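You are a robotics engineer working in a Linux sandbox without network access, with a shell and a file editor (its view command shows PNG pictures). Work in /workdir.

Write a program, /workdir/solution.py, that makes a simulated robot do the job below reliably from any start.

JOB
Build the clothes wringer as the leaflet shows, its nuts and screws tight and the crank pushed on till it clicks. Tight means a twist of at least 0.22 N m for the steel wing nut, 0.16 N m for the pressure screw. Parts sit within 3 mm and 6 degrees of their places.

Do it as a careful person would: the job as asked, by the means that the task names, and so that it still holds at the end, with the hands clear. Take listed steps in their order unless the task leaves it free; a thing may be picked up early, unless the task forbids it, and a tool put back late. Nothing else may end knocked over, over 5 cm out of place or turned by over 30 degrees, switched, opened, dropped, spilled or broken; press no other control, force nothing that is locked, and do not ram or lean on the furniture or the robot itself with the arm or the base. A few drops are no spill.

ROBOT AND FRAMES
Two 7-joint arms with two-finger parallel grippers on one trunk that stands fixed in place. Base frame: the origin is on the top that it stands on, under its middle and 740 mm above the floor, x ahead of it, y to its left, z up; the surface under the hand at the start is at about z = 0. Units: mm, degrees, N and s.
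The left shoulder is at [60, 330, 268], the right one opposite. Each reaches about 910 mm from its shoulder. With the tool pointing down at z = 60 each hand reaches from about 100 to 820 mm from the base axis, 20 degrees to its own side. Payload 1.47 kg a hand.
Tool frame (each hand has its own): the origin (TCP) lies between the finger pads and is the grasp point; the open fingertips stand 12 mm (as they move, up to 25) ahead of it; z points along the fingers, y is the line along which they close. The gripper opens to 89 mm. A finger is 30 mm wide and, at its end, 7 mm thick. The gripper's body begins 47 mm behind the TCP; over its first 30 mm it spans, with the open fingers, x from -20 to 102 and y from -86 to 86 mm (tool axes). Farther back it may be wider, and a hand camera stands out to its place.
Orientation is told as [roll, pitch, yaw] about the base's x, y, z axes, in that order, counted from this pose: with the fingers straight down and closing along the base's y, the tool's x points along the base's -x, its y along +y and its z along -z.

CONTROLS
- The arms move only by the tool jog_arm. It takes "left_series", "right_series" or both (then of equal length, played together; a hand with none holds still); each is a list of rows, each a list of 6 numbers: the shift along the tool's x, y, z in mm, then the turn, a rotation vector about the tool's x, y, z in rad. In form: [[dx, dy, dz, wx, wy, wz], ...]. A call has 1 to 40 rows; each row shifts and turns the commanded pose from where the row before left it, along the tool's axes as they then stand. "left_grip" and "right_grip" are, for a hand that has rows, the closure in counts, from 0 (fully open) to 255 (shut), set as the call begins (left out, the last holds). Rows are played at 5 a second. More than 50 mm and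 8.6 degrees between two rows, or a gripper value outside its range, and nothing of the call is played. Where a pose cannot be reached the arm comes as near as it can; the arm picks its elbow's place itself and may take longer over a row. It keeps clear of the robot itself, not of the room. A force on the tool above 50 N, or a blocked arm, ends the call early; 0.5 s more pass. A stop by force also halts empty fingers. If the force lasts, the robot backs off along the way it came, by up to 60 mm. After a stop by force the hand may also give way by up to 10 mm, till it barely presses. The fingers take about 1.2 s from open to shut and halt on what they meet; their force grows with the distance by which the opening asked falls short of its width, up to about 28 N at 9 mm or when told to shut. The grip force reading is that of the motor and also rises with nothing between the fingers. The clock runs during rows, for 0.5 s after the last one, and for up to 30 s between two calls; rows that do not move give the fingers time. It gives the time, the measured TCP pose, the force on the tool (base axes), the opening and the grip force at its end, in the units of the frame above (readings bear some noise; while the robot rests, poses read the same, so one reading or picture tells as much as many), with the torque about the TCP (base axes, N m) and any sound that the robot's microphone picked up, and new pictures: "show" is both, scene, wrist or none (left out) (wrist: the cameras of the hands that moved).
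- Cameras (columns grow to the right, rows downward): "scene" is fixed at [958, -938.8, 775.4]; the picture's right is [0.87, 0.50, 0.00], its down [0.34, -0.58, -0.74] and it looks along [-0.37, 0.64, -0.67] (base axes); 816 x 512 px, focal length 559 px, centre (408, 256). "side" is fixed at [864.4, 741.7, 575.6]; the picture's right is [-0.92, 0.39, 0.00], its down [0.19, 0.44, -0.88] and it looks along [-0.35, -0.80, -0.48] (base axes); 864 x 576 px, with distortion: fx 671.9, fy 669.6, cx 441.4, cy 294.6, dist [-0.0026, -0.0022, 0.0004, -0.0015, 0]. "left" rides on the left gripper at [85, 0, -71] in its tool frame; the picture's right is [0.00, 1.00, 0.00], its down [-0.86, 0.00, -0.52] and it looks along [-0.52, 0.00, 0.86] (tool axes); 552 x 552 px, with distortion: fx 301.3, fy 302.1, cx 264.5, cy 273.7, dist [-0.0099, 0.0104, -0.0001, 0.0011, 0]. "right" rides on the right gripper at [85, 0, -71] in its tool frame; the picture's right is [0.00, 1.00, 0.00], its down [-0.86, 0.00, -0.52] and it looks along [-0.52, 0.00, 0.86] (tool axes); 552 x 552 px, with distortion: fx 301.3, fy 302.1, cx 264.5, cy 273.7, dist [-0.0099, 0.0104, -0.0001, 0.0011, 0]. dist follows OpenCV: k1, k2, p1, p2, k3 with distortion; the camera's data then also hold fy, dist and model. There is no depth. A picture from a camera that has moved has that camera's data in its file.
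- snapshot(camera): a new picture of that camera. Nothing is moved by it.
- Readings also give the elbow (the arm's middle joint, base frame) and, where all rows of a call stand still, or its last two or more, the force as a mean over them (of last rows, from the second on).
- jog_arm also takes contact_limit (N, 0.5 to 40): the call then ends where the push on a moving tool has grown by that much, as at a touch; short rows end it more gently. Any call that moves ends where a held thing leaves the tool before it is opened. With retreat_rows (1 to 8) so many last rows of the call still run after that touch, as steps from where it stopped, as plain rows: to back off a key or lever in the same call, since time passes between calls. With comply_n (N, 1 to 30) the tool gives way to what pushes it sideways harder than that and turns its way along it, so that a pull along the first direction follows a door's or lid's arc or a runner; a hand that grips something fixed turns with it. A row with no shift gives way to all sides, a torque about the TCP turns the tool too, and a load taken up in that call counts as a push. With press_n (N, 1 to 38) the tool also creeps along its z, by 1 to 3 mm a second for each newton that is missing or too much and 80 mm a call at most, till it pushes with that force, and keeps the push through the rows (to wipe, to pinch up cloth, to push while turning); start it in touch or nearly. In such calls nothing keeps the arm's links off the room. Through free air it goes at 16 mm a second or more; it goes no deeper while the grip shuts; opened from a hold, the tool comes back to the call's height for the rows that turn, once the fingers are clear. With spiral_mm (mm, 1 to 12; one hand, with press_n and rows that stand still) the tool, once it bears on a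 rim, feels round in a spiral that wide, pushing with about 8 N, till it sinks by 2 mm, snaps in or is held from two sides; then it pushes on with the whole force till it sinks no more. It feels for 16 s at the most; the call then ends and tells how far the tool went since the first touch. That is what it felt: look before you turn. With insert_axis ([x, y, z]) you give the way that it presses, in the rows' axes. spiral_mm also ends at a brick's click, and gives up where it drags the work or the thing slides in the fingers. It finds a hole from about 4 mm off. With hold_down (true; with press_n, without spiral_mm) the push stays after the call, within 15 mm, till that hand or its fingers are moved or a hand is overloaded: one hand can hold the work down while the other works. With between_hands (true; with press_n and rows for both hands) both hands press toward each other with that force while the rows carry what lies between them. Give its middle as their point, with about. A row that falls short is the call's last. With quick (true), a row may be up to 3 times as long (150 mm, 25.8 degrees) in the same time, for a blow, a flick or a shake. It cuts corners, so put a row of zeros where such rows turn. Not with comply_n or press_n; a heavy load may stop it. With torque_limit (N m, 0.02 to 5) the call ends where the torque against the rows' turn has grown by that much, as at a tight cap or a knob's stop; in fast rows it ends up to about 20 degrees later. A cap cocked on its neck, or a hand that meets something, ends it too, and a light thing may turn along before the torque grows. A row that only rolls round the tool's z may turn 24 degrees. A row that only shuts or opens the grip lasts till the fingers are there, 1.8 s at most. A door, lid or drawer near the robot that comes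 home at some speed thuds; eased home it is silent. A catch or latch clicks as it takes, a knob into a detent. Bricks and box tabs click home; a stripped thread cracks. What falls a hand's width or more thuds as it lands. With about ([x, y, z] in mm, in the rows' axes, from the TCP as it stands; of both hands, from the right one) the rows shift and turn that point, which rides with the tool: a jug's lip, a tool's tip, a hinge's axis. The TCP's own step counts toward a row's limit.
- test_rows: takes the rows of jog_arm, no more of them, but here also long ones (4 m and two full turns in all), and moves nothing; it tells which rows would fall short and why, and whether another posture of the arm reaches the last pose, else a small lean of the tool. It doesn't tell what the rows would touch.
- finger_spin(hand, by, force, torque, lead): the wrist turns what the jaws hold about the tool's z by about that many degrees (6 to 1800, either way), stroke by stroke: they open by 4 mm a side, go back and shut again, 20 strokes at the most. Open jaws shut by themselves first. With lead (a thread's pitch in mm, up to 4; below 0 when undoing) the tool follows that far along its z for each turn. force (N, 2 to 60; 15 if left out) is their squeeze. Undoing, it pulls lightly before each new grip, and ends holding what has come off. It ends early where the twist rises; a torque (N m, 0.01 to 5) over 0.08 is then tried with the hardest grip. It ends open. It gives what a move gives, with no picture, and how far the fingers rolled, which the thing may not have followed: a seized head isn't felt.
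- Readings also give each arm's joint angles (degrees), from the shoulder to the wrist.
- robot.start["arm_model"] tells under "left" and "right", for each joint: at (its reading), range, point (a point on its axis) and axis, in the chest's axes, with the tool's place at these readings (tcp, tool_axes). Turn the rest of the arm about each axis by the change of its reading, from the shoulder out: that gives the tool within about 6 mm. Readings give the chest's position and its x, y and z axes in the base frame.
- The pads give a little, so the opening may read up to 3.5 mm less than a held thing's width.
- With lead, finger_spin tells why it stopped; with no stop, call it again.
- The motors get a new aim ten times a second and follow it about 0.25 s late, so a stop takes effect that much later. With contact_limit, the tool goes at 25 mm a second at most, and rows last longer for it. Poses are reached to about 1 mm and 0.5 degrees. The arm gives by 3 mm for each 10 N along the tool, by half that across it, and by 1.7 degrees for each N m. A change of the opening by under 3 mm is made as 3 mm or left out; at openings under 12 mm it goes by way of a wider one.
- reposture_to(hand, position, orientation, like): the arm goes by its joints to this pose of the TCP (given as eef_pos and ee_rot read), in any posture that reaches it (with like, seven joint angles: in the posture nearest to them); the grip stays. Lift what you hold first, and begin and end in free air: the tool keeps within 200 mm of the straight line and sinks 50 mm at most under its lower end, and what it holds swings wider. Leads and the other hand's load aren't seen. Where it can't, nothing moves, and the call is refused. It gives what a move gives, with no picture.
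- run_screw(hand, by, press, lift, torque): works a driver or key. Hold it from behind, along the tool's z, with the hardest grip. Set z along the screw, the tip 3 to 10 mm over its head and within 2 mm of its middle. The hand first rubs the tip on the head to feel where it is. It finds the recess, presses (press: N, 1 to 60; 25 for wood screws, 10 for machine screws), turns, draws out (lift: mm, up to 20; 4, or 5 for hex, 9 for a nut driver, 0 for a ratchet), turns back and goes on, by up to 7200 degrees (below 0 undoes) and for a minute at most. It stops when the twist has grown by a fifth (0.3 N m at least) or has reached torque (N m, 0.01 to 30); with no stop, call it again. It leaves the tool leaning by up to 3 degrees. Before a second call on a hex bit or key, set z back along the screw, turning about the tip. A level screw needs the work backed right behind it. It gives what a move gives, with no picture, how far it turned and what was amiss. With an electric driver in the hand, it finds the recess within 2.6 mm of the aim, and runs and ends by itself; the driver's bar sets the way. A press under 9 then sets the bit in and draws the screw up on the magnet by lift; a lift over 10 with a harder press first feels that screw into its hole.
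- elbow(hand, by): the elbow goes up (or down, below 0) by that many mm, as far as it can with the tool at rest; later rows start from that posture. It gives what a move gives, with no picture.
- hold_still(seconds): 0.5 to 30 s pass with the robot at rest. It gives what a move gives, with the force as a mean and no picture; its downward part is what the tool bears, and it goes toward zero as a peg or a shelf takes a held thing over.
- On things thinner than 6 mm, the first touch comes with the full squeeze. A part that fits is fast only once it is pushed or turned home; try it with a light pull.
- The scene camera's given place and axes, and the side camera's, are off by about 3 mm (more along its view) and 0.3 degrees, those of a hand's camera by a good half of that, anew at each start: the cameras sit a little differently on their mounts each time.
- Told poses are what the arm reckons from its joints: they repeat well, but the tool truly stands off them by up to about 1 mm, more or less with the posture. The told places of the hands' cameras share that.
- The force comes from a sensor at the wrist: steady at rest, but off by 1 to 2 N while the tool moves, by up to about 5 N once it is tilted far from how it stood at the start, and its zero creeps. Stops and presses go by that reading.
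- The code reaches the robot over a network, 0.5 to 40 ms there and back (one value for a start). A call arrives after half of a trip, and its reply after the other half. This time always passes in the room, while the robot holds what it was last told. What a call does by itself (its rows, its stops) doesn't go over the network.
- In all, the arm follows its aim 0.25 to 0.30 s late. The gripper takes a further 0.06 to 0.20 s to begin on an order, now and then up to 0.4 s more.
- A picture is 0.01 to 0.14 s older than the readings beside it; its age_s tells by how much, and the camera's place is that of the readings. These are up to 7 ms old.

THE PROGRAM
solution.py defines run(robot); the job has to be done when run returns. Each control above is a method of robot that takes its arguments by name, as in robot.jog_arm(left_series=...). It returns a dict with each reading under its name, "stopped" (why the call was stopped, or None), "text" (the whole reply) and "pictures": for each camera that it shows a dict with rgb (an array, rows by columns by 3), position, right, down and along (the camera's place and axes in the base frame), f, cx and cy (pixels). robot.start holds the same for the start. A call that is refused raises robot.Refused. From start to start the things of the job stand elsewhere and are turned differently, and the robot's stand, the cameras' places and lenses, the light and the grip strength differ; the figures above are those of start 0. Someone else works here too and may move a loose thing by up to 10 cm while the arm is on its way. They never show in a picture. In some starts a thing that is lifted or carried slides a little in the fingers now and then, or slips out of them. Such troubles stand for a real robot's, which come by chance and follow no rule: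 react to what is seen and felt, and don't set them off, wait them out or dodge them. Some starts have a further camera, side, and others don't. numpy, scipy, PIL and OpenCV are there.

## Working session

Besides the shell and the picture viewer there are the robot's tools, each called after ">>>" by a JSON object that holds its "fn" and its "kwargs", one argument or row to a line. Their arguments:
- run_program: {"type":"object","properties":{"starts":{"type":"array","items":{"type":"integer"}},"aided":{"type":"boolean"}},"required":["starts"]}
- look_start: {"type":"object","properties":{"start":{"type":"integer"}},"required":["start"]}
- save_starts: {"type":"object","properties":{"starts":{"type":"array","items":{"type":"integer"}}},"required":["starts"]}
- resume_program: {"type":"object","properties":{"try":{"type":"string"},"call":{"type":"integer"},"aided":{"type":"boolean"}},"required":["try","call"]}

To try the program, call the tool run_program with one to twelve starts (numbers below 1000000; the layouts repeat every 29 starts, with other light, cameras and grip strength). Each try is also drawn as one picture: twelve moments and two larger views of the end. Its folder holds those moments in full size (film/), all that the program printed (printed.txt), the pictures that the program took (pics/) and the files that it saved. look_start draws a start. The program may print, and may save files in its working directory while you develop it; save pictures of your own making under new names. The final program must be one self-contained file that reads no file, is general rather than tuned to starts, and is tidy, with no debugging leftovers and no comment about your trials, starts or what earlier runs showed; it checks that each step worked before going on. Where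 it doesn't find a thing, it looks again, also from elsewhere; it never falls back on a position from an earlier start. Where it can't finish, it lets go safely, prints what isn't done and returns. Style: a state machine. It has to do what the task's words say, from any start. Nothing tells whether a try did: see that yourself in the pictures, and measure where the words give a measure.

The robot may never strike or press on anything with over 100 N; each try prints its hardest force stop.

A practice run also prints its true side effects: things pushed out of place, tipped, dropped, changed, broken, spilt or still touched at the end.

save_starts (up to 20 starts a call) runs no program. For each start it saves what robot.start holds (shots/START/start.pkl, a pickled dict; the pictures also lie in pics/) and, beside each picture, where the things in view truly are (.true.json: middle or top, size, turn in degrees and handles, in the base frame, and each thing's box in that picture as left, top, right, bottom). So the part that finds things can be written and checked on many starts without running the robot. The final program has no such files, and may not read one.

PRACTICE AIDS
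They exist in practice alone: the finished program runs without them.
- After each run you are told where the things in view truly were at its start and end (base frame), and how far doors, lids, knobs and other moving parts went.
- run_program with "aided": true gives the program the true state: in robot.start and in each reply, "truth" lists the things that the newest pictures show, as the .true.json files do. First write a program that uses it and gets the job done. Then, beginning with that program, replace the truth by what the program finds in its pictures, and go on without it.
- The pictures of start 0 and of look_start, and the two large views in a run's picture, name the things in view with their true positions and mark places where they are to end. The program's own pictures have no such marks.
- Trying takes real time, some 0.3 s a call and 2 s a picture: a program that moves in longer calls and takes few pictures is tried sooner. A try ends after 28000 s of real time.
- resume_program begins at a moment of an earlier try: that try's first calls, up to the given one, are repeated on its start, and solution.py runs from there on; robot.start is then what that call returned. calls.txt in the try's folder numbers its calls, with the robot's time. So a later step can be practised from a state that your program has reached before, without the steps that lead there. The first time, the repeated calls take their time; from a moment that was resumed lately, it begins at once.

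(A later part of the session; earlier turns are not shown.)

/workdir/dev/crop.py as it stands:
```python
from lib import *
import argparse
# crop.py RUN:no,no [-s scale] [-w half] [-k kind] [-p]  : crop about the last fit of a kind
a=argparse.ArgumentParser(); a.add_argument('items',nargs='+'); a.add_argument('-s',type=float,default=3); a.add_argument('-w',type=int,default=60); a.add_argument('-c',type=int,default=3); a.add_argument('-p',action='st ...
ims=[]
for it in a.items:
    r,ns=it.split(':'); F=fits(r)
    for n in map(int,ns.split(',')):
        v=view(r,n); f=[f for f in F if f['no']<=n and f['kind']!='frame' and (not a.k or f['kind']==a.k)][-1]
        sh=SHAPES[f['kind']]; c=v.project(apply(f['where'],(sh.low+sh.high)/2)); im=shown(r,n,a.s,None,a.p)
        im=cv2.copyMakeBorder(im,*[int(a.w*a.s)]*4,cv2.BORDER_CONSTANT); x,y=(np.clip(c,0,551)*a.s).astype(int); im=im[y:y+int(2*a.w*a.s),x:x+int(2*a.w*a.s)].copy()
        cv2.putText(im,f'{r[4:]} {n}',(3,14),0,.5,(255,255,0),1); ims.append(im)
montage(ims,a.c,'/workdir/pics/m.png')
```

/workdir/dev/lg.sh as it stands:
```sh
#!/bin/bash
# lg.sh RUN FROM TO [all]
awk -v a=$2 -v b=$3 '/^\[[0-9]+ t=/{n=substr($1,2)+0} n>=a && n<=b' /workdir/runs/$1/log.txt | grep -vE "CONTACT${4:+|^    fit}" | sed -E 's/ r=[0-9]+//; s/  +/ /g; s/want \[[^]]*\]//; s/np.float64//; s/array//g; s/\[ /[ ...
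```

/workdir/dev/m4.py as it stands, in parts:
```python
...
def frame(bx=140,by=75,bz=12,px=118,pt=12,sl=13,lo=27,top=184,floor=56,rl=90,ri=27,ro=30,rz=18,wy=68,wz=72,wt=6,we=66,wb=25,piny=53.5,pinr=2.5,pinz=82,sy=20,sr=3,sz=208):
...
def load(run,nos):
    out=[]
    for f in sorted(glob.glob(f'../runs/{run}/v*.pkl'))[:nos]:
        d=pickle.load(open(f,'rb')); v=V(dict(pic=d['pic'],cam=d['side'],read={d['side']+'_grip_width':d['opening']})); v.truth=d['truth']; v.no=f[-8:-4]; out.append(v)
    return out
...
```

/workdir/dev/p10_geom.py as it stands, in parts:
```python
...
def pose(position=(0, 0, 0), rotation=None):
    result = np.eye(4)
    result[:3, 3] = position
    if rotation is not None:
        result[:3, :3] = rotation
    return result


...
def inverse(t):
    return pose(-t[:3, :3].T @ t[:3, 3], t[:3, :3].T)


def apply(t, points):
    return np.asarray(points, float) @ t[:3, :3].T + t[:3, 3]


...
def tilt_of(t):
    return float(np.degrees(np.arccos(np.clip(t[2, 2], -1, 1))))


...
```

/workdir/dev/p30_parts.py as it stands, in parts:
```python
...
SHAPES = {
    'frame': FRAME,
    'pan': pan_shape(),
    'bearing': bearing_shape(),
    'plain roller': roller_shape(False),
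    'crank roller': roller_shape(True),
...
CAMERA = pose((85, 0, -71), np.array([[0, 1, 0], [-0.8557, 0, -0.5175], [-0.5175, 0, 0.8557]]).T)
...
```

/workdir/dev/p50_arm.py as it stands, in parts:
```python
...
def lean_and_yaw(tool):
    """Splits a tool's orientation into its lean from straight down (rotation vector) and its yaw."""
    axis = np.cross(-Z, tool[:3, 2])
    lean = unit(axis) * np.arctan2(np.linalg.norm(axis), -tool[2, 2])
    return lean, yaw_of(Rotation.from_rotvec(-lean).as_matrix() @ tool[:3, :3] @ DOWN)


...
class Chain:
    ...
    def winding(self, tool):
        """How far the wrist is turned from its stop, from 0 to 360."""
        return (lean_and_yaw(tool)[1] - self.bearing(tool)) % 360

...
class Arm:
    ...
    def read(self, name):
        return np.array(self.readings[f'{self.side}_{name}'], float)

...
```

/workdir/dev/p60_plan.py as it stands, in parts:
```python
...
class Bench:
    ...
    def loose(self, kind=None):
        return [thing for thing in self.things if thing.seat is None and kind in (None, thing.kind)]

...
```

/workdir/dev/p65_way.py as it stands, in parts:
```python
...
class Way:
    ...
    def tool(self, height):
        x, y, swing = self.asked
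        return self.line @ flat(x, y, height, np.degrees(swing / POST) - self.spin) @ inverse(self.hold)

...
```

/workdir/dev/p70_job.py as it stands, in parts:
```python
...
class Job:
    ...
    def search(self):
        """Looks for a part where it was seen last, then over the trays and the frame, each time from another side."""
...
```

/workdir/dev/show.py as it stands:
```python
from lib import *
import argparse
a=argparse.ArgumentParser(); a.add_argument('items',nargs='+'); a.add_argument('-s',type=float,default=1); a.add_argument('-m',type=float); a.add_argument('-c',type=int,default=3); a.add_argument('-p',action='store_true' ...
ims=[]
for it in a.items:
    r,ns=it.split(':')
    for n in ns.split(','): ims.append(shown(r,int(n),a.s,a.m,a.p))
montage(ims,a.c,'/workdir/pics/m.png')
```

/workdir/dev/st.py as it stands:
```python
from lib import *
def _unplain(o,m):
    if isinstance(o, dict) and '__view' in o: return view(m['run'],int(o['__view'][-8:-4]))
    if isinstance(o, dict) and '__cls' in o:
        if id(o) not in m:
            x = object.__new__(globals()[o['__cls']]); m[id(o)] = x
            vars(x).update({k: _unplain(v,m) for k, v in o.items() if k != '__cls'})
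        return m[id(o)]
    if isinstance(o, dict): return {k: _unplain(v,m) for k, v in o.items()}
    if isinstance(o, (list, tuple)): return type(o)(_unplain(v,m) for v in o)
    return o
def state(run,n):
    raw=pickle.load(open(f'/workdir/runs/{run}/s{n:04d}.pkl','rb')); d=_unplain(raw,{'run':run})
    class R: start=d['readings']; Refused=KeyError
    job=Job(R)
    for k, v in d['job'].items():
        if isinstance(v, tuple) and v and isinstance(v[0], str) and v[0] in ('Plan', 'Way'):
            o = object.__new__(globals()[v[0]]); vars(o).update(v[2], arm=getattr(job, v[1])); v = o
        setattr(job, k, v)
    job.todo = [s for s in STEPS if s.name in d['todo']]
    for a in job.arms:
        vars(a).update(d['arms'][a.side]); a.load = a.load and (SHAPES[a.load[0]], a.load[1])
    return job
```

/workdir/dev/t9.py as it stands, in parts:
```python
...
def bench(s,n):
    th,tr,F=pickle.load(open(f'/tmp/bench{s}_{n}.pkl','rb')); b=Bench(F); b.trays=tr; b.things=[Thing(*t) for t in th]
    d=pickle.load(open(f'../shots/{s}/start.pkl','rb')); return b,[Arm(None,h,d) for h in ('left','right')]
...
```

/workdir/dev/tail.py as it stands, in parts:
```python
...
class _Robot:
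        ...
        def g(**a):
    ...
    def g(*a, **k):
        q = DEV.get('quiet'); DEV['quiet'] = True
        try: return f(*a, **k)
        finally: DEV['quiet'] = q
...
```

View /workdir/pics/m.png

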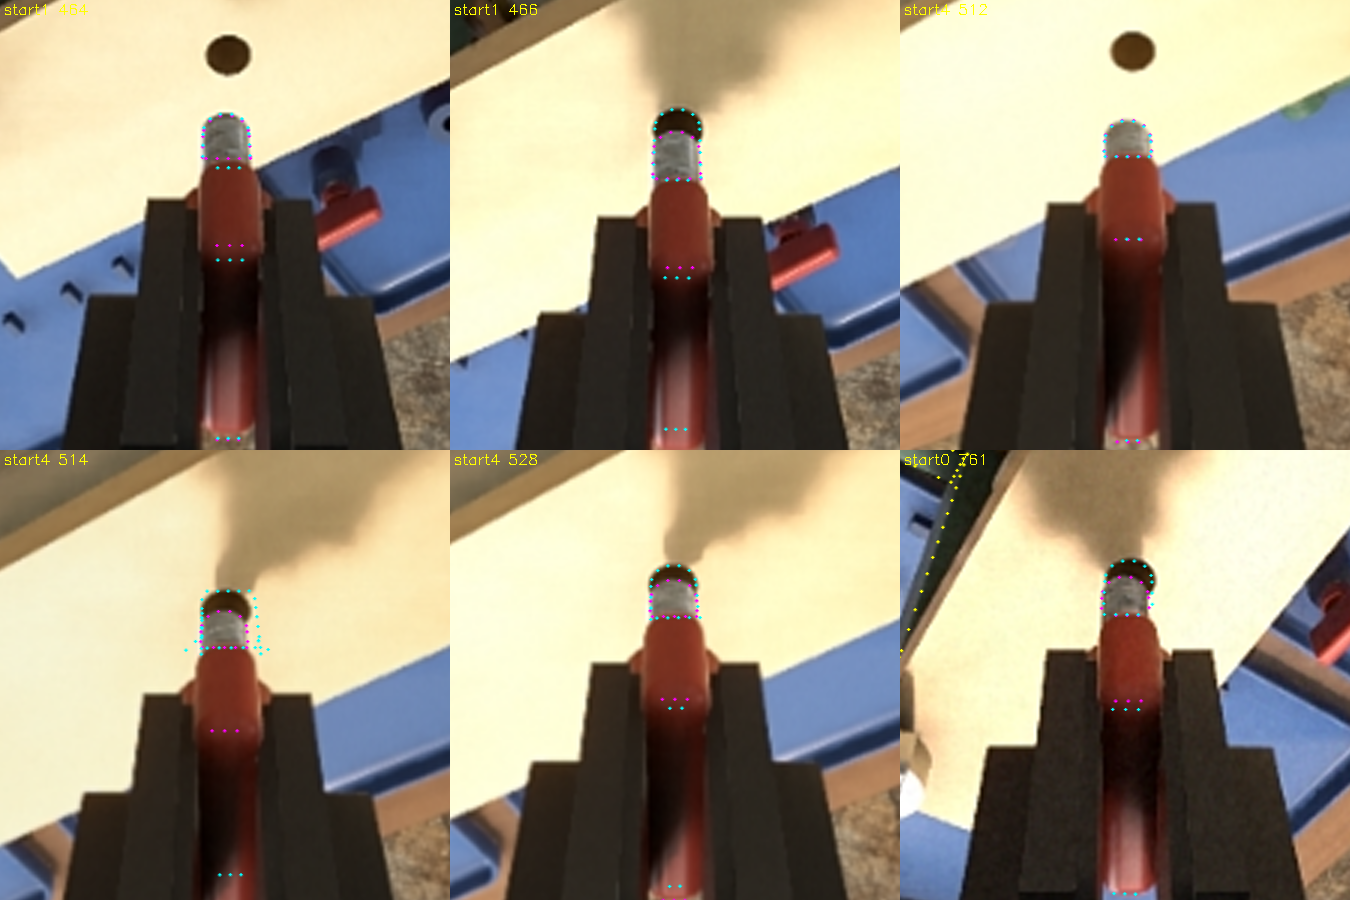

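```bash
cd /workdir/dev; cat > t23.py <<'E'
from st import *
import sys,re
NM = {'drip pan': 'pan', 'brass bearing': 'bearing', 'saddle block': 'saddle', 'coil spring': 'spring', 'pressure bar': 'bar', 'top beam': 'beam', 'steel wing nut': 'nut', 'pressure screw': 'screw', 'feed board': 'board', 'wringer frame': 'frame'}
for r in sorted(glob.glob('/workdir/runs/016_start*')):
    r=os.path.basename(r); out=[]
    log=open(f'/workdir/runs/{r}/log.txt').read()
    vs=sorted(int(g[-8:-4]) for g in glob.glob(f'/workdir/runs/{r}/v*.pkl'))
    for m in re.finditer(r'^\[(\d+) t=\d+ r=\d+\] carry: ([a-z ]+)',log,re.M):
        n=int(m[1]); raw=pickle.load(open(f'/workdir/runs/{r}/s{n:04d}.pkl','rb'))
        side=raw['job']['plan'][1]; kind=raw['job']['thing']['kind']; grip=raw['job']['plan'][2]['grip']['pose']
        if not raw['arms'][side]['load']: continue
        vn=[v for v in vs if v>n]
        if not vn: continue
        d=pickle.load(open(f'/workdir/runs/{r}/v{vn[0]:04d}.pkl','rb'))
        if d['state'][0]!='carry': out.append(f'{n}:{kind}:LOST'); continue
        p=d['pic']; tool=d['shift']@pose(p['position'],np.array([p['right'],p['down'],p['along']]).T)@inverse(CAMERA)
        where=tool@inverse(grip); sh=SHAPES[kind]; mid=apply(where,(sh.low+sh.high)/2)
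        c=[t for t in d['truth'] or [] if NM.get(t['name'],t['name'])==kind and np.linalg.norm(t['centre']-mid)<40]
        if not c: continue
        t=c[0]; e=(t['centre']-mid)@where[:3,:3]; dt=t.get('tilt',0)-tilt_of(where)
        if np.linalg.norm(e)>2.6 or abs(dt)>2.2: out.append(f'{n}:{kind} {e.round(1)} tilt {dt:.0f}')
    print(r,'; '.join(out))
E
python t23.py
```

```text
016_start0 33:pan [39.8  0.6 -1. ] tilt 0; 317:plain roller [-0.   0.9 -4.2] tilt 90; 346:crank roller [ 0.9  0.2 -3.6] tilt 90; 440:crank roller [ 1.2  0.8 -8.3] tilt 87; 486:saddle [ 0.1  0.9 -3.5] tilt 3; 607:nut [-0.4  1.3 -3.1] tilt 1; 998:board [ 2.5 -0.9  0.1] tilt 1; 1069:board [-0.1 -0.5 -4.1] tilt 0
016_start1 62:bearing [-0.1  0.8 -2.8] tilt 0; 100:bearing [-0.2 -2.2 -1.5] tilt 1; 120:plain roller [ 0.6  0.  -2.4] tilt 89; 149:crank roller [-0.7 -0.7 -1.5] tilt 89; 176:saddle [ 0.5 -2.6 -2. ] tilt -0; 196:saddle [-0.4 -0.5 -2.6] tilt 0; 237:spring [ 2.5 -0.3 -1.4] tilt 2
016_start14 33:pan [ 0.7  0.6 -0.1] tilt 3; 85:bearing [ 0.6  1.3 -2.2] tilt 1; 108:plain roller [ 1.9  0.  -1.7] tilt 90; 137:crank roller [ 1.1 -0.1 -1.8] tilt 90; 164:saddle [ 1.2 -0.5 -3.4] tilt 1; 194:saddle [ 1.1  0.9 -2.8] tilt 1; 274:bar [3.3 0.7 0.3] tilt 1; 309:beam [ 3.2  0.4 -2.3] tilt 1; 538:screw [-2.8  0.8  0.9] tilt 1
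016_start2 57:bearing [ 0.  -0.7 -2.9] tilt 1; 77:bearing [ 0.2 -0.9 -2.9] tilt -0; 100:plain roller [ 0.3  0.5 -1.5] tilt 89; 136:crank roller [ 0.9 -1.  -4.5] tilt 90; 184:saddle [ 0.2  1.  -3.7] tilt 0; 228:spring [ 2.  -0.4 -2.5] tilt 1; 274:beam [-0.8 -0.7 -3.5] tilt 0
016_start23 59:bearing:LOST; 95:bearing [-0.3 -2.7 -2. ] tilt 2; 117:plain roller [-0.2 -0.  -3. ] tilt 89; 146:crank roller [ 0.4 -0.5 -2.8] tilt 90; 170:saddle [-0.2 -1.2 -3.5] tilt -1; 296:beam [-0.4 -0.9 -9.1] tilt 3; 321:nut [-1.2  0.3 -3.5] tilt 1; 737:screw [-0.4 -0.8 -3.5] tilt 0
016_start26 60:pan [ 0.4 -1.5  6.2] tilt 11; 83:bearing [-0.9  2.4 -1.4] tilt 1; 128:plain roller [ 1.3  1.4 -0.2] tilt 90; 155:crank roller [-2.2 -0.6 -0.1] tilt 89; 203:saddle [-1.  -2.4 -1. ] tilt 1; 683:board [-1.7  1.  -3.7] tilt 2
016_start3 117:plain roller [-1.3  0.3 -2.8] tilt 90; 146:crank roller [-0.4 -0.3 -3.1] tilt 90; 170:saddle [ 0.7  0.1 -3.2] tilt 1; 202:saddle [ 0.2  0.  -3.8] tilt 1; 376:nut [-0.8  0.2 -3.1] tilt 1; 669:board [-2.1 -0.5 -0.4] tilt 3; 691:board:LOST; 729:board [-0.4  1.   2.3] tilt -9
016_start4 34:pan [-2.   0.3 -3.1] tilt 1; 126:plain roller [ 0.2 -0.6 -2.4] tilt 90; 153:crank roller [-1.4  0.2 -2.4] tilt 89; 176:saddle [ 0.2  0.6 -2.9] tilt 0; 196:saddle [-0.5  0.2 -2.9] tilt 1; 239:spring [-1.1 -0.6 -3.2] tilt 2; 259:bar [ 0.  -0.3 -1.4] tilt 4; 286:beam [ 1.4 -0.1 -2.7] tilt 1; 596:board [-2.6 -0.4 -1.7] tilt 0; 622:board:LOST
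016_start5 109:plain roller [ 2.9  0.5 -0.5] tilt 90; 139:crank roller [ 0.4 -0.5 -0.9] tilt 90; 185:saddle [ 0.1  2.7 -0.4] tilt 1; 206:spring [ 2.8 -0.5  0.7] tilt -1; 368:nut [-3.2 -0.  -0.3] tilt 1
016_start7 34:pan [ 2.6  0.2 -1.7] tilt 2; 59:bearing:LOST; 112:plain roller [-0.3 -0.2 -1.8] tilt 90; 141:crank roller [ 0.6 -0.5 -2.3] tilt 90; 165:saddle [-0.4 -0.5 -2.7] tilt 1; 187:saddle [-1.  -1.  -3.3] tilt 1; 266:bar [ 0.1 -0.2  2.9] tilt 0; 551:screw [-2.9  0.6  0.5] tilt 0
016_start8 111:plain roller [ 2.1  1.  -0.8] tilt 90; 142:crank roller [-0.8  1.7 -0.5] tilt 90; 197:saddle [ 0.2 -0.7 -2.6] tilt 4
016_start9 58:bearing [ 0.4  2.2 -3.1] tilt 0; 78:bearing [-0.2  1.9 -2.2] tilt 1; 98:plain roller [-1.5  1.2 -2.9] tilt 89; 125:crank roller [-1.2  1.2 -2.1] tilt 90; 176:saddle [-0.1  2.8 -3. ] tilt 1; 198:spring [-2.4  0.  -1.2] tilt 1; 265:beam [ 1.2  1.1 -2.2] tilt 1; 489:screw [-0.7  0.3 -1.3] tilt 4; 554:screw [-1.3  0.3 -0.9] tilt 4; 644:screw [-0.9  0.4 -1.2] tilt -4
```

```bash
cd /workdir/dev; cat > t24.py <<'E'
from st import *
import sys,re,collections
NM = {'drip pan': 'pan', 'brass bearing': 'bearing', 'saddle block': 'saddle', 'coil spring': 'spring', 'pressure bar': 'bar', 'top beam': 'beam', 'steel wing nut': 'nut', 'pressure screw': 'screw', 'feed board': 'board', 'wringer frame': 'frame'}
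E=collections.defaultdict(list); per=collections.defaultdict(list)
for r in sorted(glob.glob('/workdir/runs/'+sys.argv[1]+'_start*')):
    r=os.path.basename(r)
    log=open(f'/workdir/runs/{r}/log.txt').read()
    for m in re.finditer(r'^\[(\d+) t=\d+ r=\d+\] take: ([a-z ]+)',log,re.M):
        n=int(m[1]); raw=pickle.load(open(f'/workdir/runs/{r}/s{n:04d}.pkl','rb'))
        th=raw['job']['thing']; kind=th['kind']; d=pickle.load(open(f'/workdir/runs/{r}/v{n:04d}.pkl','rb'))
        sh=SHAPES[kind]; mid=apply(th['pose'],(sh.low+sh.high)/2)
        c=[t for t in d['truth'] or [] if NM.get(t['name'],t['name'])==kind and np.linalg.norm(t['centre']-mid)<12]
        if not c: continue
        tool=th['pose']@raw['job']['plan'][2]['grip']['pose']
        e=(c[0]['centre']-mid); e=np.r_[e@tool[:3,0],e@tool[:3,1],e[2]]; miss=np.nan
        g=f'/workdir/runs/{r}/s{n+3:04d}.pkl'
        if os.path.exists(g):
            q=pickle.load(open(g,'rb')); ld=q['arms'][raw['job']['plan'][1]]['load']
            if ld: miss=(ld[1]@raw['job']['plan'][2]['grip']['pose'])[2,3]
        E[kind].append(np.r_[e,miss]); per[r,raw['job']['plan'][1]].append(e[2])
for k,v in E.items(): v=np.array(v); print(f'{k:14s}',len(v),'mean',np.nanmean(v,0).round(1),'sd',np.nanstd(v,0).round(1))
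print({f'{k[0][9:]}{k[1][0]}':round(float(np.mean(v)),1) for k,v in per.items()})
E
python t24.py 016
```

```text
pan            13 mean [ 0.2  0.7 -0.1 -0.1] sd [1.4 1.2 1.8 0.3]
bearing        26 mean [-0.3 -0.  -1.   0.4] sd [1.3 0.9 0.8 0.4]
plain roller   12 mean [ 0.   0.1 -1.2  0.8] sd [1.  0.7 0.7 0.8]
crank roller   12 mean [-0.1  0.1 -1.2  0.5] sd [1.3 0.7 0.7 0.8]
saddle         24 mean [-0.1 -0.1 -1.7  0.5] sd [1.1 0.9 0.8 0.7]
spring         23 mean [1.  0.2 0.1 0.4] sd [1.1 0.9 0.9 0.5]
bar            11 mean [0.5 0.2 0.2 0.3] sd [0.9 0.9 0.8 0.7]
beam           11 mean [-0.3  0.2 -1.2  0.4] sd [0.8 0.8 0.9 1.1]
nut            11 mean [-0.6  0.1 -0.7  0.2] sd [1.1 0.9 0.8 0.7]
screw          10 mean [-0.   0.1 -0.4  0. ] sd [1.1 0.9 0.9 0.4]
board          58 mean [ 0.   0.1 -1.   0. ] sd [1.  0.8 0.8 0.7]
{'0r': -0.6, '0l': -0.3, '1r': -1.1, '1l': -0.8, '14r': -0.5, '14l': -0.7, '2r': -1.9, '23r': -2.0, '23l': -1.7, '26r': -0.4, '26l': 1.0, '3r': -0.2, '3l': -0.2, '4r': -0.8, '4l': -0.7, '5r': -0.0, '5l': -1.6, '7l': 0.2, '7r': -0.6, '8l': 1.3, '8r': -0.4, '9r': -1.5, '9l': -1.2}
```

```bash
cd /workdir/dev; ./lg.sh 016_start2 355 440 | grep -v "frame d" | cut -c1-125 | head -120; ls ../shots | tr '\n' ' '
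```

```text
[356 t=652] try_beside: right wing nut 
 t654 h 15.0/14.6 off [0.4 -0.7 -0.]  F [-0.1 0.2 -0.1] T [0. -0.01 0.] spin 0 w 4.1
 t655 h 14.7/14.5 off [-0.3 2.3 -0.]  F [-0.1 0.1 -0.] T [0.01 -0.04 0.] spin 0 w 4.1
 t656 h 13.8/13.3 off [-0.3 1.9 -0.]  F [-0. -0. -0.] T [0.02 -0. 0.] spin 0 w 4.1
 t657 h 12.5/12.1 off [0.5 2.1 -0.]  F [-0.1 -0.1 -0.] T [0.01 -0.02 0.] spin 0 w 4.1
[360 t=657] insert: right wing nut 
 STOP t658 h 10.4/10.4 off [0.5 1.9 -0.]  F [-0.1 0.1 0.7] T [0.01 -0.04 0.01] spin 0 w 4.1
 t660 h 10.4/9.3 off [0.5 1.9 -0.]  F [0.2 0.5 2.6] T [0.02 -0.07 0.01] spin 0 w 4.1
[362 t=660] try_beside: right wing nut 
 t661 h 14.4/14.9 off [0.3 1.9 -0.]  F [-0.1 0.1 0.1] T [-0.02 -0.03 0.] spin 0 w 4.1
 fit v364 nut d [0.93 0.12 -0.61 -0.01 0.33 0.03] like 0.43
 fit v364 nut d [0.82 -0.08 -1.59 -0.68 0.08 0.07] like 0.41
 t662 h 14.5/14.8 off [-2. 1.3 -0.]  F [-0.1 0. 0.2] T [0.01 -0.02 0.] spin 0 w 4.1
 t664 h 13.2/13.6 off [-2. 1.6 -0.]  F [-0.2 0. 0.2] T [-0. -0.02 0.] spin 0 w 4.1
 t665 h 12.1/12.4 off [-0.9 1.1 -0.]  F [-0.2 0. 0.1] T [0. -0.04 0.01] spin 0 w 4.1
[367 t=665] insert: right wing nut 
 STOP t666 h 10.5/10.4 off [-2.1 1.3 -0.]  F [-0.1 0.1 0.7] T [-0. -0.04 0.] spin 0 w 4.1
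 t667 h 10.5/9.4 off [-2.1 1.2 -0.]  F [0.1 0.5 2.6] T [0. -0.07 0.01] spin 0 w 4.1
[369 t=667] try_beside: right wing nut 
 t669 h 15.0/15.0 off [-1.9 1.6 -0.]  F [-0.2 0.1 0.] T [-0. -0.04 0.] spin 0 w 4.1
Setback: the right wing nut does not go in
[370 t=669] recover: right wing nut 
[372 t=671] carry: right wing nut (4.1, ([0.6 , -0.9 , -0.5 , 0.11, 0.1 , 0.]))
 fit v376 nut d [-0.12 0.08 0.27 0.01 0.04 0.01] like 0.58
 fit v376 nut d [-0.49 0.08 2.63 0.11 7.56 0.04] like 0.66
 fit v378 nut d [-1.46 -0.11 1. 0.08 -0.42 -0.01] like -1.00
 fit v378 nut d [-0.12 0.07 -2.32 0.27 -0.74 0.03] like 0.24
 t678 h 12.8/12.4 off [0.6 -0.3 -0.]  F [0. 0. -0.1] T [0.01 0.01 -0.] 
 t679 h 11.7/11.2 off [-0.7 0.9 -0.]  F [0. 0.1 -0.] T [-0.01 -0.01 0.] 
 t680 h 10.3/10.0 off [0.2 -0.3 0.]  F [-0. -0.1 -0.3] T [-0.02 -0.03 0.] 
[381 t=680] insert: right wing nut 
 STOP t681 h 10.2/10.0 off [0.2 -0.4 0.]  F [0.2 0.2 0.4] T [0.02 -0. 0.] 
 t682 h 10.2/9.1 off [0.3 -0.3 0.]  F [2.1 -1.5 1.6] T [-0.08 -0.08 -0.01] 
 t684 h 10.2/8.0 off [0.3 -0.4 0.]  F [1.1 0.6 4.] T [0.03 -0.09 0.01] 
[384 t=684] try_beside: right wing nut 
 t685 h 14.7/14.7 off [0.5 -0.1 0.]  F [0.1 0.1 0.1] T [-0.01 -0.01 -0.01] 
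 fit v386 nut d [0.92 0.09 -0.55 0.02 0.3 0.01] like -1.00
 fit v386 nut d [-0.09 0.06 -3.28 -0.27 4.57 0.02] like 0.63
Setback: the right wing nut has slid in the fingers
[386 t=685] recover: right wing nut 
[388 t=688] carry: right wing nut (4.1, ([0.5 , -0.7 , -0.5 , 0.09, 0.08, 0.01]))
 fit v390 nut d [2.33 0.03 -1.32 0.05 0.67 0.01] like 0.44
 fit v390 nut d [0.98 0.11 0.37 0.19 7.31 0.03] like 0.65
 fit v392 nut d [-0.05 0.06 -0.06 0.02 0.04 0.02] like 0.60
 fit v392 nut d [-0.4 0.13 -0.75 0.3 0.06 0.05] like -1.00
 t692 h 12.4/12.4 off [0.4 0.4 0.]  F [-0.1 0.1 0.1] T [-0.01 -0. -0.01] 
 t693 h 11.1/11.2 off [0. 0.3 0.]  F [1.6 -0.5 -0.1] T [-0.06 -0.08 -0.02] 
 t694 h 10.8/10.0 off [0. 0.1 0.]  F [1.2 0.7 0.2] T [-0.01 -0.03 -0.01] 
[395 t=694] insert: right wing nut 
 STOP t695 h 10.2/10.0 off [0.2 0.4 0.]  F [0.1 0.2 0.5] T [-0.02 -0.03 -0.01] 
 t696 h 10.2/9.1 off [0.3 0.3 0.]  F [0.6 0.7 2.5] T [-0.01 -0. -0.01] 
[397 t=696] try_beside: right wing nut 
 t698 h 15.2/14.7 off [-0. -0.4 0.]  F [-0.1 0.2 0.1] T [-0.03 -0.01 -0.02] 
 fit v399 nut d [-1.27 -0.13 0.58 0.07 -0.43 -0.] like -1.00
 fit v399 nut d [-2.72 -0.11 9.74 0.42 -8.49 -0.01] like -1.00
 t699 h 15.0/14.6 off [-0.9 0.6 0.]  F [-0. 0.1 0.1] T [-0.03 0.02 -0.01] 
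 t700 h 14.0/13.4 off [-0.6 0.6 0.]  F [0. 0.1 0.1] T [-0. 0.01 -0.01] 
 t702 h 12.0/12.2 off [-0.6 0.8 0.]  F [-0.1 -0. 0.1] T [-0.01 -0.02 -0.01] 
[402 t=702] insert: right wing nut 
 STOP t703 h 10.7/10.7 off [-0.4 0.6 0.]  F [0.5 -0. 0.7] T [0. -0.01 0.] 
 t704 h 10.7/9.6 off [-0.4 0.4 0.]  F [3.3 0.4 2.8] T [0.02 -0.09 0.] 
[404 t=704] try_beside: right wing nut 
 t706 h 14.5/15.2 off [-0.9 0.8 0.]  F [-0. 0.1 0.1] T [-0.01 -0. -0.01] 
 t707 h 14.6/15.1 off [1. 0.1 0.]  F [-0.1 -0. 0.] T [-0.01 -0.02 -0.01] 
 t708 h 13.4/13.9 off [2.2 -0.3 0.]  F [0. 0. 0.1] T [-0.03 0.01 -0.01] 
 t709 h 12.5/12.7 off [1.9 -0.2 0.]  F [-0.1 -0. 0.1] T [-0.01 -0.01 -0.01] 
[408 t=709] insert: right wing nut 
 STOP t710 h 11.7/11.7 off [0. 0. 0.]  F [0.2 0.6 0.4] T [0. -0.01 -0.02] 
 t712 h 11.7/10.6 off [0. 0.1 0.]  F [-2.4 1.1 1.8] T [0.04 0. -0.01] 
 t713 h 11.7/9.5 off [-0. -0. 0.]  F [-1.9 1.9 3.6] T [0.04 -0. -0.02] 
 t714 h 11.6/8.4 off [0. -0. 0.]  F [0.7 2.5 6.] T [0.06 -0.05 -0.01] 
 t715 h 11.5/7.3 off [0. 0. 0.]  F [0.6 0.8 6.9] T [0.04 -0.03 -0.01] 
 t716 h 11.5/6.2 off [-0.1 -0.1 0.]  F [-0.9 1.4 8.3] T [0.05 0.01 -0.01] 
[414 t=716] try_beside: right wing nut 
 t718 h 16.0/16.0 off [0.8 0.5 0.]  F [-0.7 -0.4 -0.6] T [0.01 -0.01 -0.01] 
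 t719 h 15.9/15.9 off [2.6 0.4 0.]  F [-0.2 -0.2 -0.] T [0.02 -0.02 -0.01] 
 t720 h 14.7/14.7 off [1.5 0.6 0.]  F [-0.1 -0.1 -0.] T [0.01 -0.02 -0.01] 
 t721 h 13.8/13.5 off [1.5 0.4 0.]  F [-0.1 -0.1 0.] T [-0.01 -0. -0.01] 
[418 t=721] insert: right wing nut 
 t722 h 13.5/12.5 off [1.5 0.3 0.]  F [-0.4 -0.2 1.6] T [0.01 -0.04 -0.01] 
 t723 h 13.5/12.4 off [1.5 0.3 0.]  F [-0.6 -0.3 1.9] T [0. -0.04 -0.01] 
 t724 h 12.2/11.3 off [0.9 0.5 0.]  F [-2.7 0.2 2.4] T [0.02 0.08 -0.01] 
 STOP t726 h 12.2/11.3 off [1. 0.4 0.]  F [-0.8 -0.1 1.2] T [0.02 0.05 -0.] 
 t727 h 12.3/11.1 off [1. 0.4 0.]  F [0.4 2.5 1.6] T [0.06 -0.01 -0.02] 
 t728 h 12.2/10.0 off [0.9 0.5 0.]  F [0.5 1.2 2.8] T [0.03 0.01 -0.02] 
 t729 h 12.2/8.9 off [0.9 0.3 0.]  F [0.8 1.2 4.7] T [0.02 -0.01 -0.02] 
 t730 h 12.2/7.8 off [0.9 0.3 0.]  F [1.5 2.3 6.6] T [0.06 0. -0.03] 
 t732 h 12.1/6.7 off [0.8 0.2 0.]  F [2.2 3.1 8.5] T [0.07 0.03 -0.03] 
[427 t=732] try_beside: right wing nut 
 t733 h 12.4/16.6 off [1. 1.2 -0.]  F [-5.2 -2.9 -8.7] T [-0.06 0.07 -0.01] 
 fit v429 nut d [-0.67 -1.2 0.54 0.17 -0.33 -0.1] like -1.00
 fit v429 nut d [1.67 -0.75 4.41 2.3 -1.9 -0.08] like 0.27
Setback: the right wing nut has slid in the fingers
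[429 t=733] recover: right wing nut 
 #431 jog_arm stopped in row 3 (right hand): the held thing left the tool; the commanded pose is now the measured one []
Setback: the right arm was stopped: stopped in row 3 (right hand): the held thing left the tool; the commanded pose is now th
[431 t=735] recover: right wing nut 
[433 t=738] search: right wing nut 
 elbow {'hand': 'right', 'by': 15.718810022744265} -> [-72.0, -262.0, 525.9]
 took in [] missing ['nut']
[436 t=743] choose: right wing nut 
[436 t=743] approach: right wing nut ('right', ([0. , 0. , 36.98]), 0.0, 17.5, 0.0, True, 0)
 #437 jog_arm stopped in row 12 (right hand): the force on the tool passed its limit at 50 N (the readings are from after the
Setback: the right arm did not arrive: stopped in row 12 (right hand): the force on the tool passed its limit at 50 N (the re
[437 t=747] recover: right wing nut 
 #438 jog_arm ['stops so far: 1, the hardest at 50 N']
 #439 jog_arm ['stops so far: 1, the hardest at 50 N']
[439 t=749] search: right wing nut 
 #440 jog_arm ['stops so far: 1, the hardest at 50 N']
 took in [] missing ['nut']
0 1 10 11 12 13 14 15 16 17 18 19 2 20 21 22 23 24 25 26 27 28 29 3 4 5 6 7 8 9 
```

```bash
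cd /workdir/dev; ./lg.sh 016_start2 296 352 | grep -v "frame d" | cut -c1-125 | grep -E "^\[|fit|STOP|TRUTH|spin [1-9]"  | head -50; python - <<'E'
import glob,pickle,numpy as np
for g in sorted(glob.glob('/workdir/runs/016_start2/v0[34]*.pkl')):
    d=pickle.load(open(g,'rb'))
    if int(g[-8:-4])<440: print(g[-8:-4],d['state'][0],[(t['centre'],t.get('tilt')) for t in d['truth'] or [] if 'nut' in t['name']])
E
```

```text
[297 t=554] carry: right wing nut (4.1, ([0.3 , -0.5 , -0.6 , 0.06, 0.05, 0.]))
 fit v299 nut d [0.9 0.05 -0.7 -0.01 0.4 0.01] like -1.00
 fit v299 nut d [0.1 -0. -1.45 -0.29 1.15 -0.] like -1.00
 fit v301 nut d [0.94 0.05 -0.71 -0.01 0.13 0.01] like 0.51
 fit v301 nut d [0.22 0.03 -2.21 -0.05 -0.14 0.02] like 0.52
[304 t=564] insert: right wing nut 
 STOP t565 h 7.7/7.7 off [0.7 -0.1 -0.]  F [2.6 -0.2 0.4] T [-0.04 -0.14 0.01] 
[307 t=567] thread: right wing nut 
 t571 h 7.6/5.2 off [-0. -0.2 -0.]  F [3.2 1.6 4.8] T [-0.04 -0.11 0.02] spin 87 w 4.1
 t574 h 7.4/4.8 off [0.1 0.4 -0.]  F [2.7 1.2 4.2] T [0.06 -0.02 0.] spin 174 w 4.1
 t578 h 6.9/4.5 off [0.5 0.5 0.]  F [0.7 -1.3 3.6] T [0.05 -0.03 0.01] spin 261 w 4.1
 t579 h 8.8/9.1 off [1.3 0.5 0.]  F [-0. 0. -0.] T [-0. -0.02 0.] spin 261 w 4.1
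 t580 h 10.1/9.9 off [1.2 0.6 0.]  F [-0.2 0. 0.] T [0.01 -0.03 0.] spin 261 w 4.1
[314 t=589] try_beside: right wing nut 
 fit v316 nut d [-0.34 -0.01 0.12 0.04 -0.03 -0.02] like 0.38
 fit v316 nut d [-0.25 0.01 -1.18 0.18 0.29 0.] like 0.19
[319 t=594] insert: right wing nut 
 STOP t595 h 7.9/7.9 off [0.6 -0.4 -0.]  F [2.7 -0.1 0.7] T [0.02 -0.13 0.] spin 0 w 4.1
[321 t=596] thread: right wing nut 
 t600 h 7.8/6.5 off [-0.5 0.1 -0.]  F [4.6 3.4 4.2] T [0.03 -0.19 0.02] spin 87 w 4.1
 t603 h 7.8/6.1 off [0.3 0.7 -0.]  F [4.2 0.7 3.] T [0.02 -0.12 0.01] spin 174 w 4.1
 t606 h 7.4/5.8 off [0.8 0.2 0.]  F [-0.1 -0.3 3.1] T [0.05 0.01 0.] spin 261 w 4.1
 t608 h 9.8/9.6 off [0.8 0.7 0.]  F [0. 0. 0.1] T [0.02 -0.01 0.] spin 261 w 4.1
 t609 h 10.6/10.4 off [0.5 0.5 0.]  F [-0.1 0.1 0.1] T [0.01 -0.02 0.] spin 261 w 4.1
[328 t=618] try_beside: right wing nut 
[332 t=623] insert: right wing nut 
 STOP t624 h 10.3/9.6 off [-0.7 -0.1 -0.]  F [0.1 -0.1 0.8] T [-0.01 -0.03 0.] spin 0 w 4.1
[335 t=626] try_beside: right wing nut 
[339 t=631] insert: right wing nut 
 STOP t633 h 10.5/10.5 off [-0.3 0.5 -0.]  F [0.1 0.1 0.7] T [0.01 -0.03 0.01] spin 0 w 4.1
[341 t=634] try_beside: right wing nut 
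 fit v343 nut d [-1.59 -0.07 1.06 0.04 -0.46 -0.01] like -1.00
 fit v343 nut d [0.25 0.17 -2.06 0.25 0.5 0.03] like 0.16
[346 t=639] insert: right wing nut 
 STOP t641 h 10.3/10.3 off [-0.5 1.1 -0.]  F [0.1 -0. 0.6] T [0.04 -0.03 0.] spin 0 w 4.1
[349 t=643] try_beside: right wing nut 
0301 carry [([658.0, -313.0, 14.0], 0)]
0316 try_beside [([658.0, -313.0, 14.0], 0)]
0343 try_beside [([658.0, -313.0, 14.0], 0)]
0364 try_beside [([658.0, -313.0, 14.0], 0)]
0376 carry [([658.0, -313.0, 14.0], 0)]
0378 carry [([658.0, -313.0, 14.0], 0)]
0386 try_beside [([658.0, -313.0, 14.0], 0)]
0390 carry [([658.0, -313.0, 14.0], 0)]
0392 carry [([658.0, -313.0, 14.0], 0)]
0399 try_beside [([658.0, -313.0, 14.0], 0)]
0429 try_beside [([658.0, -313.0, 14.0], 0)]
0436 search [([658.0, -313.0, 14.0], 0)]
```

```bash
cd /workdir/dev; cat > t25.py <<'E'
import re,glob,sys,os
for r in sorted(glob.glob('/workdir/runs/'+sys.argv[1]+'_start*')):
    L=[l for l in open(r+'/log.txt') if 'CONTACT' not in l and '  fit' not in l]
    for i,l in enumerate(L):
        m=re.match(r'\[(\d+) t=\d+ r=\d+\] thread: (\w+) (.*?) *$',l)
        if not m: continue
        def g(l):
            m=re.search(r'h (-?[\d.]+)/(-?[\d.]+) off \[(.*?)\].*F \[(.*?)\]',l)
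            if not m: return '?'
            F=[float(x) for x in m[4].split()]; return '%4.1f(%2.0f,%2.0f)'%(float(m[1]),(F[0]**2+F[1]**2)**.5,F[2])
        j=i
        while not re.search(r'\] (carry)',L[j]): j-=1
        tops=[re.search(r'h (-?[\d.]+)',L[k-1])[1] for k in range(j,i) if '] try_beside' in L[k] and re.search(r'h (-?[\d.]+)',L[k-1])]
        k=i+1
        while k<len(L) and not L[k].startswith('['): k+=1
        nxt=L[k].split()[3] if k<len(L) else ''
        end=''
        if nxt=='tighten:':
            q=k+1
            while q<len(L) and not L[q].startswith('['): q+=1
            end='end '+g(L[q-1])+' calls %d'%(q-k)
        print(os.path.basename(r)[9:],m[1],m[2][0],m[3][:4],g(L[i-1]),'|',' '.join(g(x) for x in L[i+1:i+5]),nxt[:3],end,tops)
E
python t25.py 016
```

```text
0 616 r wing  8.8( 1, 3) |  7.9( 3, 0)  7.7( 3, 0)  7.4( 6, 3)  7.4( 3,-2) try  []
0 630 r wing  8.2( 1, 2) |  7.9( 4, 2)  7.7( 2, 3)  7.3( 6, 4)  7.3( 2,-3) tig end  1.9( 3, 0) calls 30 ['9.9']
0 695 l wing  6.8( 1, 3) |  6.5( 2, 3)  6.3( 4, 3)  5.8( 5, 4)  5.8( 2,-4) tig end  0.5( 1, 0) calls 36 []
0 856 r pres  9.5( 2, 5) |  9.4( 3, 5)  9.1( 1, 4)  8.7( 4, 3)  8.7( 5,-4) tig end  2.3( 2, 3) calls 30 []
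0 929 l pres  7.6( 1, 5) |  7.2( 5, 7)  6.9( 6, 8)  6.7( 3, 6)  6.7( 7,-7) tig end  1.3( 1, 4) calls 28 []
1 317 r wing  7.2( 1, 3) |  7.1( 1, 4)  6.7( 3, 3)  6.7( 1, 4)  6.7( 4,-5) tig end  1.5( 3, 0) calls 31 []
1 383 l wing  6.8( 1, 4) |  6.7( 2, 4)  6.3( 2, 4)  5.9( 2, 4)  5.9( 3,-2) try  []
1 400 l wing  6.8( 2, 4) |  6.7( 5, 3)  6.2( 2, 4)  5.8( 1, 5)  5.8( 5,-4) tig end  0.6( 1, 0) calls 39 ['6.8']
1 478 r pres  4.6( 0, 4) | ? ? ? ? rec  []
14 344 r wing  6.6( 3, 3) |  6.3( 4, 3)  6.2( 3, 2)  5.8( 1, 4)  5.8( 4,-4) tig end  0.6( 0, 0) calls 32 []
14 413 l wing  9.0( 3, 4) |  8.6( 5, 6)  8.1( 2, 4)  8.2( 3, 4)  8.2( 3,-5) tig end  3.4( 2, 3) calls 34 []
14 484 r pres  8.0( 3, 4) |  7.8( 2, 4)  7.5( 5, 2)  7.3( 3, 4)  7.3( 9,-8) tig end  2.3( 3, 3) calls 29 []
14 557 l pres  3.5( 1, 4) |  3.2(15, 9)  2.7(10, 7)  2.5(12, 0)  2.5(16,-11) tig end -1.3( 4, 2) calls 31 []
2 307 r wing  7.6( 4, 5) |  7.6( 4, 5)  7.4( 3, 4)  6.9( 1, 4)  8.8( 0,-0) try  []
2 321 r wing  7.8( 3, 3) |  7.8( 6, 4)  7.8( 4, 3)  7.4( 0, 3)  9.8( 0, 0) try  ['7.6']
23 331 r wing  7.6( 3, 3) |  7.2( 3, 2)  6.8( 5, 2)  6.7( 8, 5)  6.8( 4,-3) tig end  1.7( 0, 1) calls 33 []
23 400 l wing  7.1( 3, 4) |  7.0( 2, 4)  6.7( 3, 4)  6.4( 1, 3)  6.4( 3,-3) tig end  1.4( 2, 0) calls 31 []
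23 756 r pres  6.6( 2, 4) |  6.0( 6, 3)  5.6( 5, 3)  5.5(10, 8)  5.5( 3,-2) try  ['23.4']
23 769 r pres  6.8( 1, 3) |  6.4( 6, 2)  6.0( 4, 2)  6.0( 7, 5)  6.0( 3,-4) tig end  0.1( 2, 3) calls 31 ['23.4', '7.0']
23 841 l pres  6.2( 4, 3) |  5.8(13, 7)  5.1( 5, 4)  4.8(11,-1)  4.8( 9,-8) tig end -1.4( 3, 0) calls 30 []
26 330 r wing  7.6( 2, 4) |  7.2( 2, 4)  7.1( 1, 4)  6.8( 1, 4)  6.8( 2,-4) tig end  1.6( 1, 1) calls 34 []
26 400 l wing  7.2( 1, 3) |  7.1( 1, 4)  6.8( 1, 4)  6.5( 3, 3)  6.5( 6,-6) tig end  2.6( 2, 4) calls 29 []
26 484 r pres  6.8( 1, 5) |  6.3( 8, 7)  6.1( 3, 5)  5.8( 5, 3)  5.8( 9,-5) tig end -1.2( 4, 1) calls 28 ['24.2', '24.1', '24.3']
26 557 l pres  7.7( 1, 3) |  7.5( 4, 4)  7.2( 3, 5)  6.6( 2, 5)  6.7( 5,-6) tig end  2.0( 2, 4) calls 27 ['24.5']
3 319 r wing  8.8( 1, 3) |  8.6( 1, 3)  8.4( 1, 3)  8.3( 1, 4)  8.3( 2,-3) tig end  3.0( 2,-0) calls 33 []
3 386 l wing  8.0( 4, 5) |  7.9( 3, 4)  7.8( 4, 6)  7.5( 1, 4)  7.6( 4,-5) tig end  2.7( 0, 0) calls 31 []
3 452 r pres  5.2( 1, 3) |  2.8( 4,-2)  2.4( 3,-3)  2.1( 2,-3)  2.1( 3,-7) tig end -1.0( 0, 0) calls 34 []
3 524 l pres  7.0( 2, 5) |  6.6( 6, 7)  6.5( 1, 5)  6.3( 6, 3)  6.3( 6,-6) tig end -0.1( 3,-0) calls 27 []
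4 319 r wing  5.0( 3, 3) |  4.8( 1, 3)  4.7( 3, 3)  4.6( 1, 4)  4.7( 2,-4) tig end -0.8( 3, 1) calls 34 []
4 388 l wing  6.5( 2, 4) |  4.2( 4,-0)  3.9( 2,-0)  3.5( 4, 1)  3.5( 1,-5) tig end -1.6( 1, 0) calls 33 []
4 457 r pres  7.6( 5, 5) |  7.3( 5, 5)  7.3( 2, 3)  7.2( 2, 4)  7.2( 7,-7) tig end  1.2( 4, 3) calls 28 []
4 539 l pres  4.6( 3, 3) |  4.7(11, 8)  3.6( 9, 6)  3.4( 8, 0)  3.4(12,-8) tig end -0.4( 1, 3) calls 30 []
5 311 r wing  6.5( 2, 4) |  6.3( 2, 4)  6.0( 1, 4)  5.7( 1, 4)  5.8( 3,-4) tig end  0.7( 1, 0) calls 31 []
5 378 l wing  7.3( 5, 6) |  7.0( 2, 4)  6.6( 3, 4)  6.5( 2, 4)  6.5( 2,-4) tig end  1.3( 0, 0) calls 34 []
5 448 r pres  7.3( 2, 5) |  7.1(11, 7)  6.4( 7, 5)  6.2(10, 1)  6.2( 7,-5) tig end -0.4( 3, 1) calls 28 []
5 540 l pres  6.6( 0, 3) |  6.5( 6, 1)  6.1( 3, 3)  5.8( 4, 5)  5.8( 3,-2) try  ['23.8', '23.7', '23.6', '23.6']
5 554 l pres  6.8( 0, 3) |  6.6( 5, 1)  6.3( 5, 6)  5.9( 5, 7)  5.9( 4,-5) tig end -0.2( 1, 3) calls 31 ['23.8', '23.7', '23.6', '23.6', '10.1']
7 344 r wing  7.8( 2, 4) |  7.6( 2, 4)  7.2( 4, 3)  6.9( 5, 6)  6.9( 5,-4) tig end  1.7( 1, 0) calls 30 []
7 410 l wing  7.5( 2, 4) |  7.4( 3, 2)  6.9( 3, 4)  6.6( 6, 5)  6.6( 3,-3) tig end  1.2( 0, 0) calls 38 []
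7 494 r pres  8.5( 2, 5) |  4.5( 2,-2)  4.3( 1,-3)  3.9( 4,-2)  3.9( 3,-4) tig end -1.3( 1, 0) calls 33 ['24.5']
7 562 l pres  6.5( 1, 3) |  6.0( 2, 3)  5.8( 2, 3)  5.6( 0, 4)  5.7( 2,-3) tig end -0.6( 1, 0) calls 31 []
9 298 r wing  6.9( 1, 3) |  6.6( 3, 2)  6.3( 3, 2)  6.0( 5, 5)  6.0( 2,-4) tig end  0.4( 0, 0) calls 33 []
9 365 l wing  5.8( 3, 3) |  5.5( 4, 3)  5.4( 4, 2)  5.1( 3, 3)  5.1( 2,-3) tig end -0.1( 1, 0) calls 36 []
9 436 r pres  8.3( 3, 4) |  8.1( 3, 5)  7.9( 5, 2)  7.2( 4, 3)  7.2( 5,-4) tig end  0.7( 0, 1) calls 28 []
9 676 l pres  8.2( 1, 3) |  7.9( 7, 5)  7.5( 5, 4)  7.2( 5, 2)  7.2( 4,-3) tig end  0.5( 3, 1) calls 29 []
```

```bash
cd /workdir/dev; cat > t26.py <<'E'
from st import *
for n in (431,433,436,437,439):
    j=state('016_start2',n); a=j.right; F=inverse(j.bench.frame)
    print(n,(F@a.pose)[:3,3],'yaw',round(lean_and_yaw(a.pose)[1]),'wind',round(a.chain.winding(a.pose)),'open',a.opening,a.read('joint angles'),a.wrench, a.read('elbow'))
print(j.bench.frame[:3,3], [(t.kind,(F@t.pose)[:3,3]) for t in j.bench.loose('nut')])
E
python t26.py; python show.py 016_start2:429,436 -s 1 -c 2 -p; grep -n "#437" ../runs/016_start2/log.txt | cut -c1-400
```

```text
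431 [-118.93   19.34  273.58] yaw -59 wind 301 open 0.0 [ -12.4  -21.2   10.5  129.9    4.6   71.3 -125. ] [ 1.1  -0.1   0.3   0.03  0.17  0.  ] [   6.  -308.1  560.1]
433 [-119.23   19.84  273.88] yaw -59 wind 301 open 12.9 [ -12.4  -21.3   10.5  129.8    4.5   71.4 -124.9] [ 0.71 -0.59 -0.25  0.08  0.1   0.01] [   4.9 -308.1  560.1]
436 [-117.56   47.21  240.48] yaw -179 wind 181 open 88.7 [-20.7 -39.4  18.4 151.2  16.3  53.5 -13.9] [ 0.9  -0.5  -0.3   0.06  0.12  0.03] [ -72.  -262.   525.9]
437 [-119.67 -137.58  210.52] yaw 118 wind 118 open 16.7 [-33.5  10.9  36.  109.5  -8.1  58.3  68. ] [ 1.3  -0.4   0.2   0.05  0.14  0.  ] [ 157.9 -358.1  548. ]
439 [-120.76 -136.77  210.42] yaw 118 wind 118 open 16.3 [-33.5  10.8  35.9 109.7  -7.9  58.3  67.8] [ 1.52 -1.05  0.06  0.05  0.11  0.01] [ 157.9 -358.1  548. ]
[ 446.28 -210.68    1.14] []
555:   #437 jog_arm stopped in row 12 (right hand): the force on the tool passed its limit at 50 N (the readings are from after the stop); the commanded pose is now the measured one ['stops so far: 1, the hardest at 50 N']
```

View /workdir/pics/m.png

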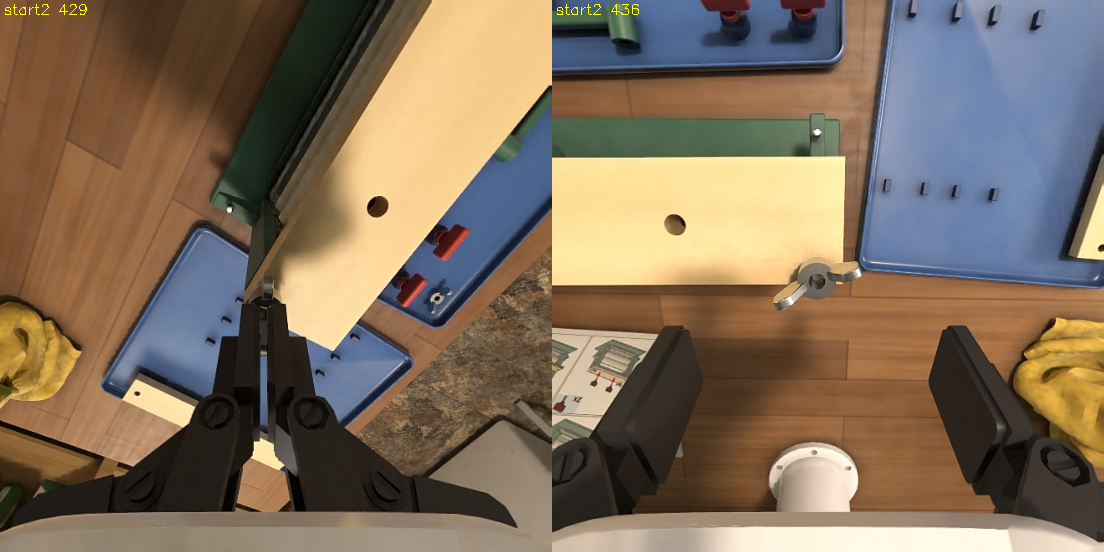

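```bash
cd /workdir/dev; grep -A3 -E "carry: (right|left) wing" ../runs/016_start{5,9}/log.txt | grep "fit v" | awk '{print $1,$3}' | uniq; python crop.py 016_start2:299,301,316,343,376,390,392 016_start5:303 -s 4 -w 45 -c 4 -k nut
```

```text
../runs/016_start5/log.txt- v303
../runs/016_start5/log.txt- v370
../runs/016_start9/log.txt- v290
../runs/016_start9/log.txt- v358
```

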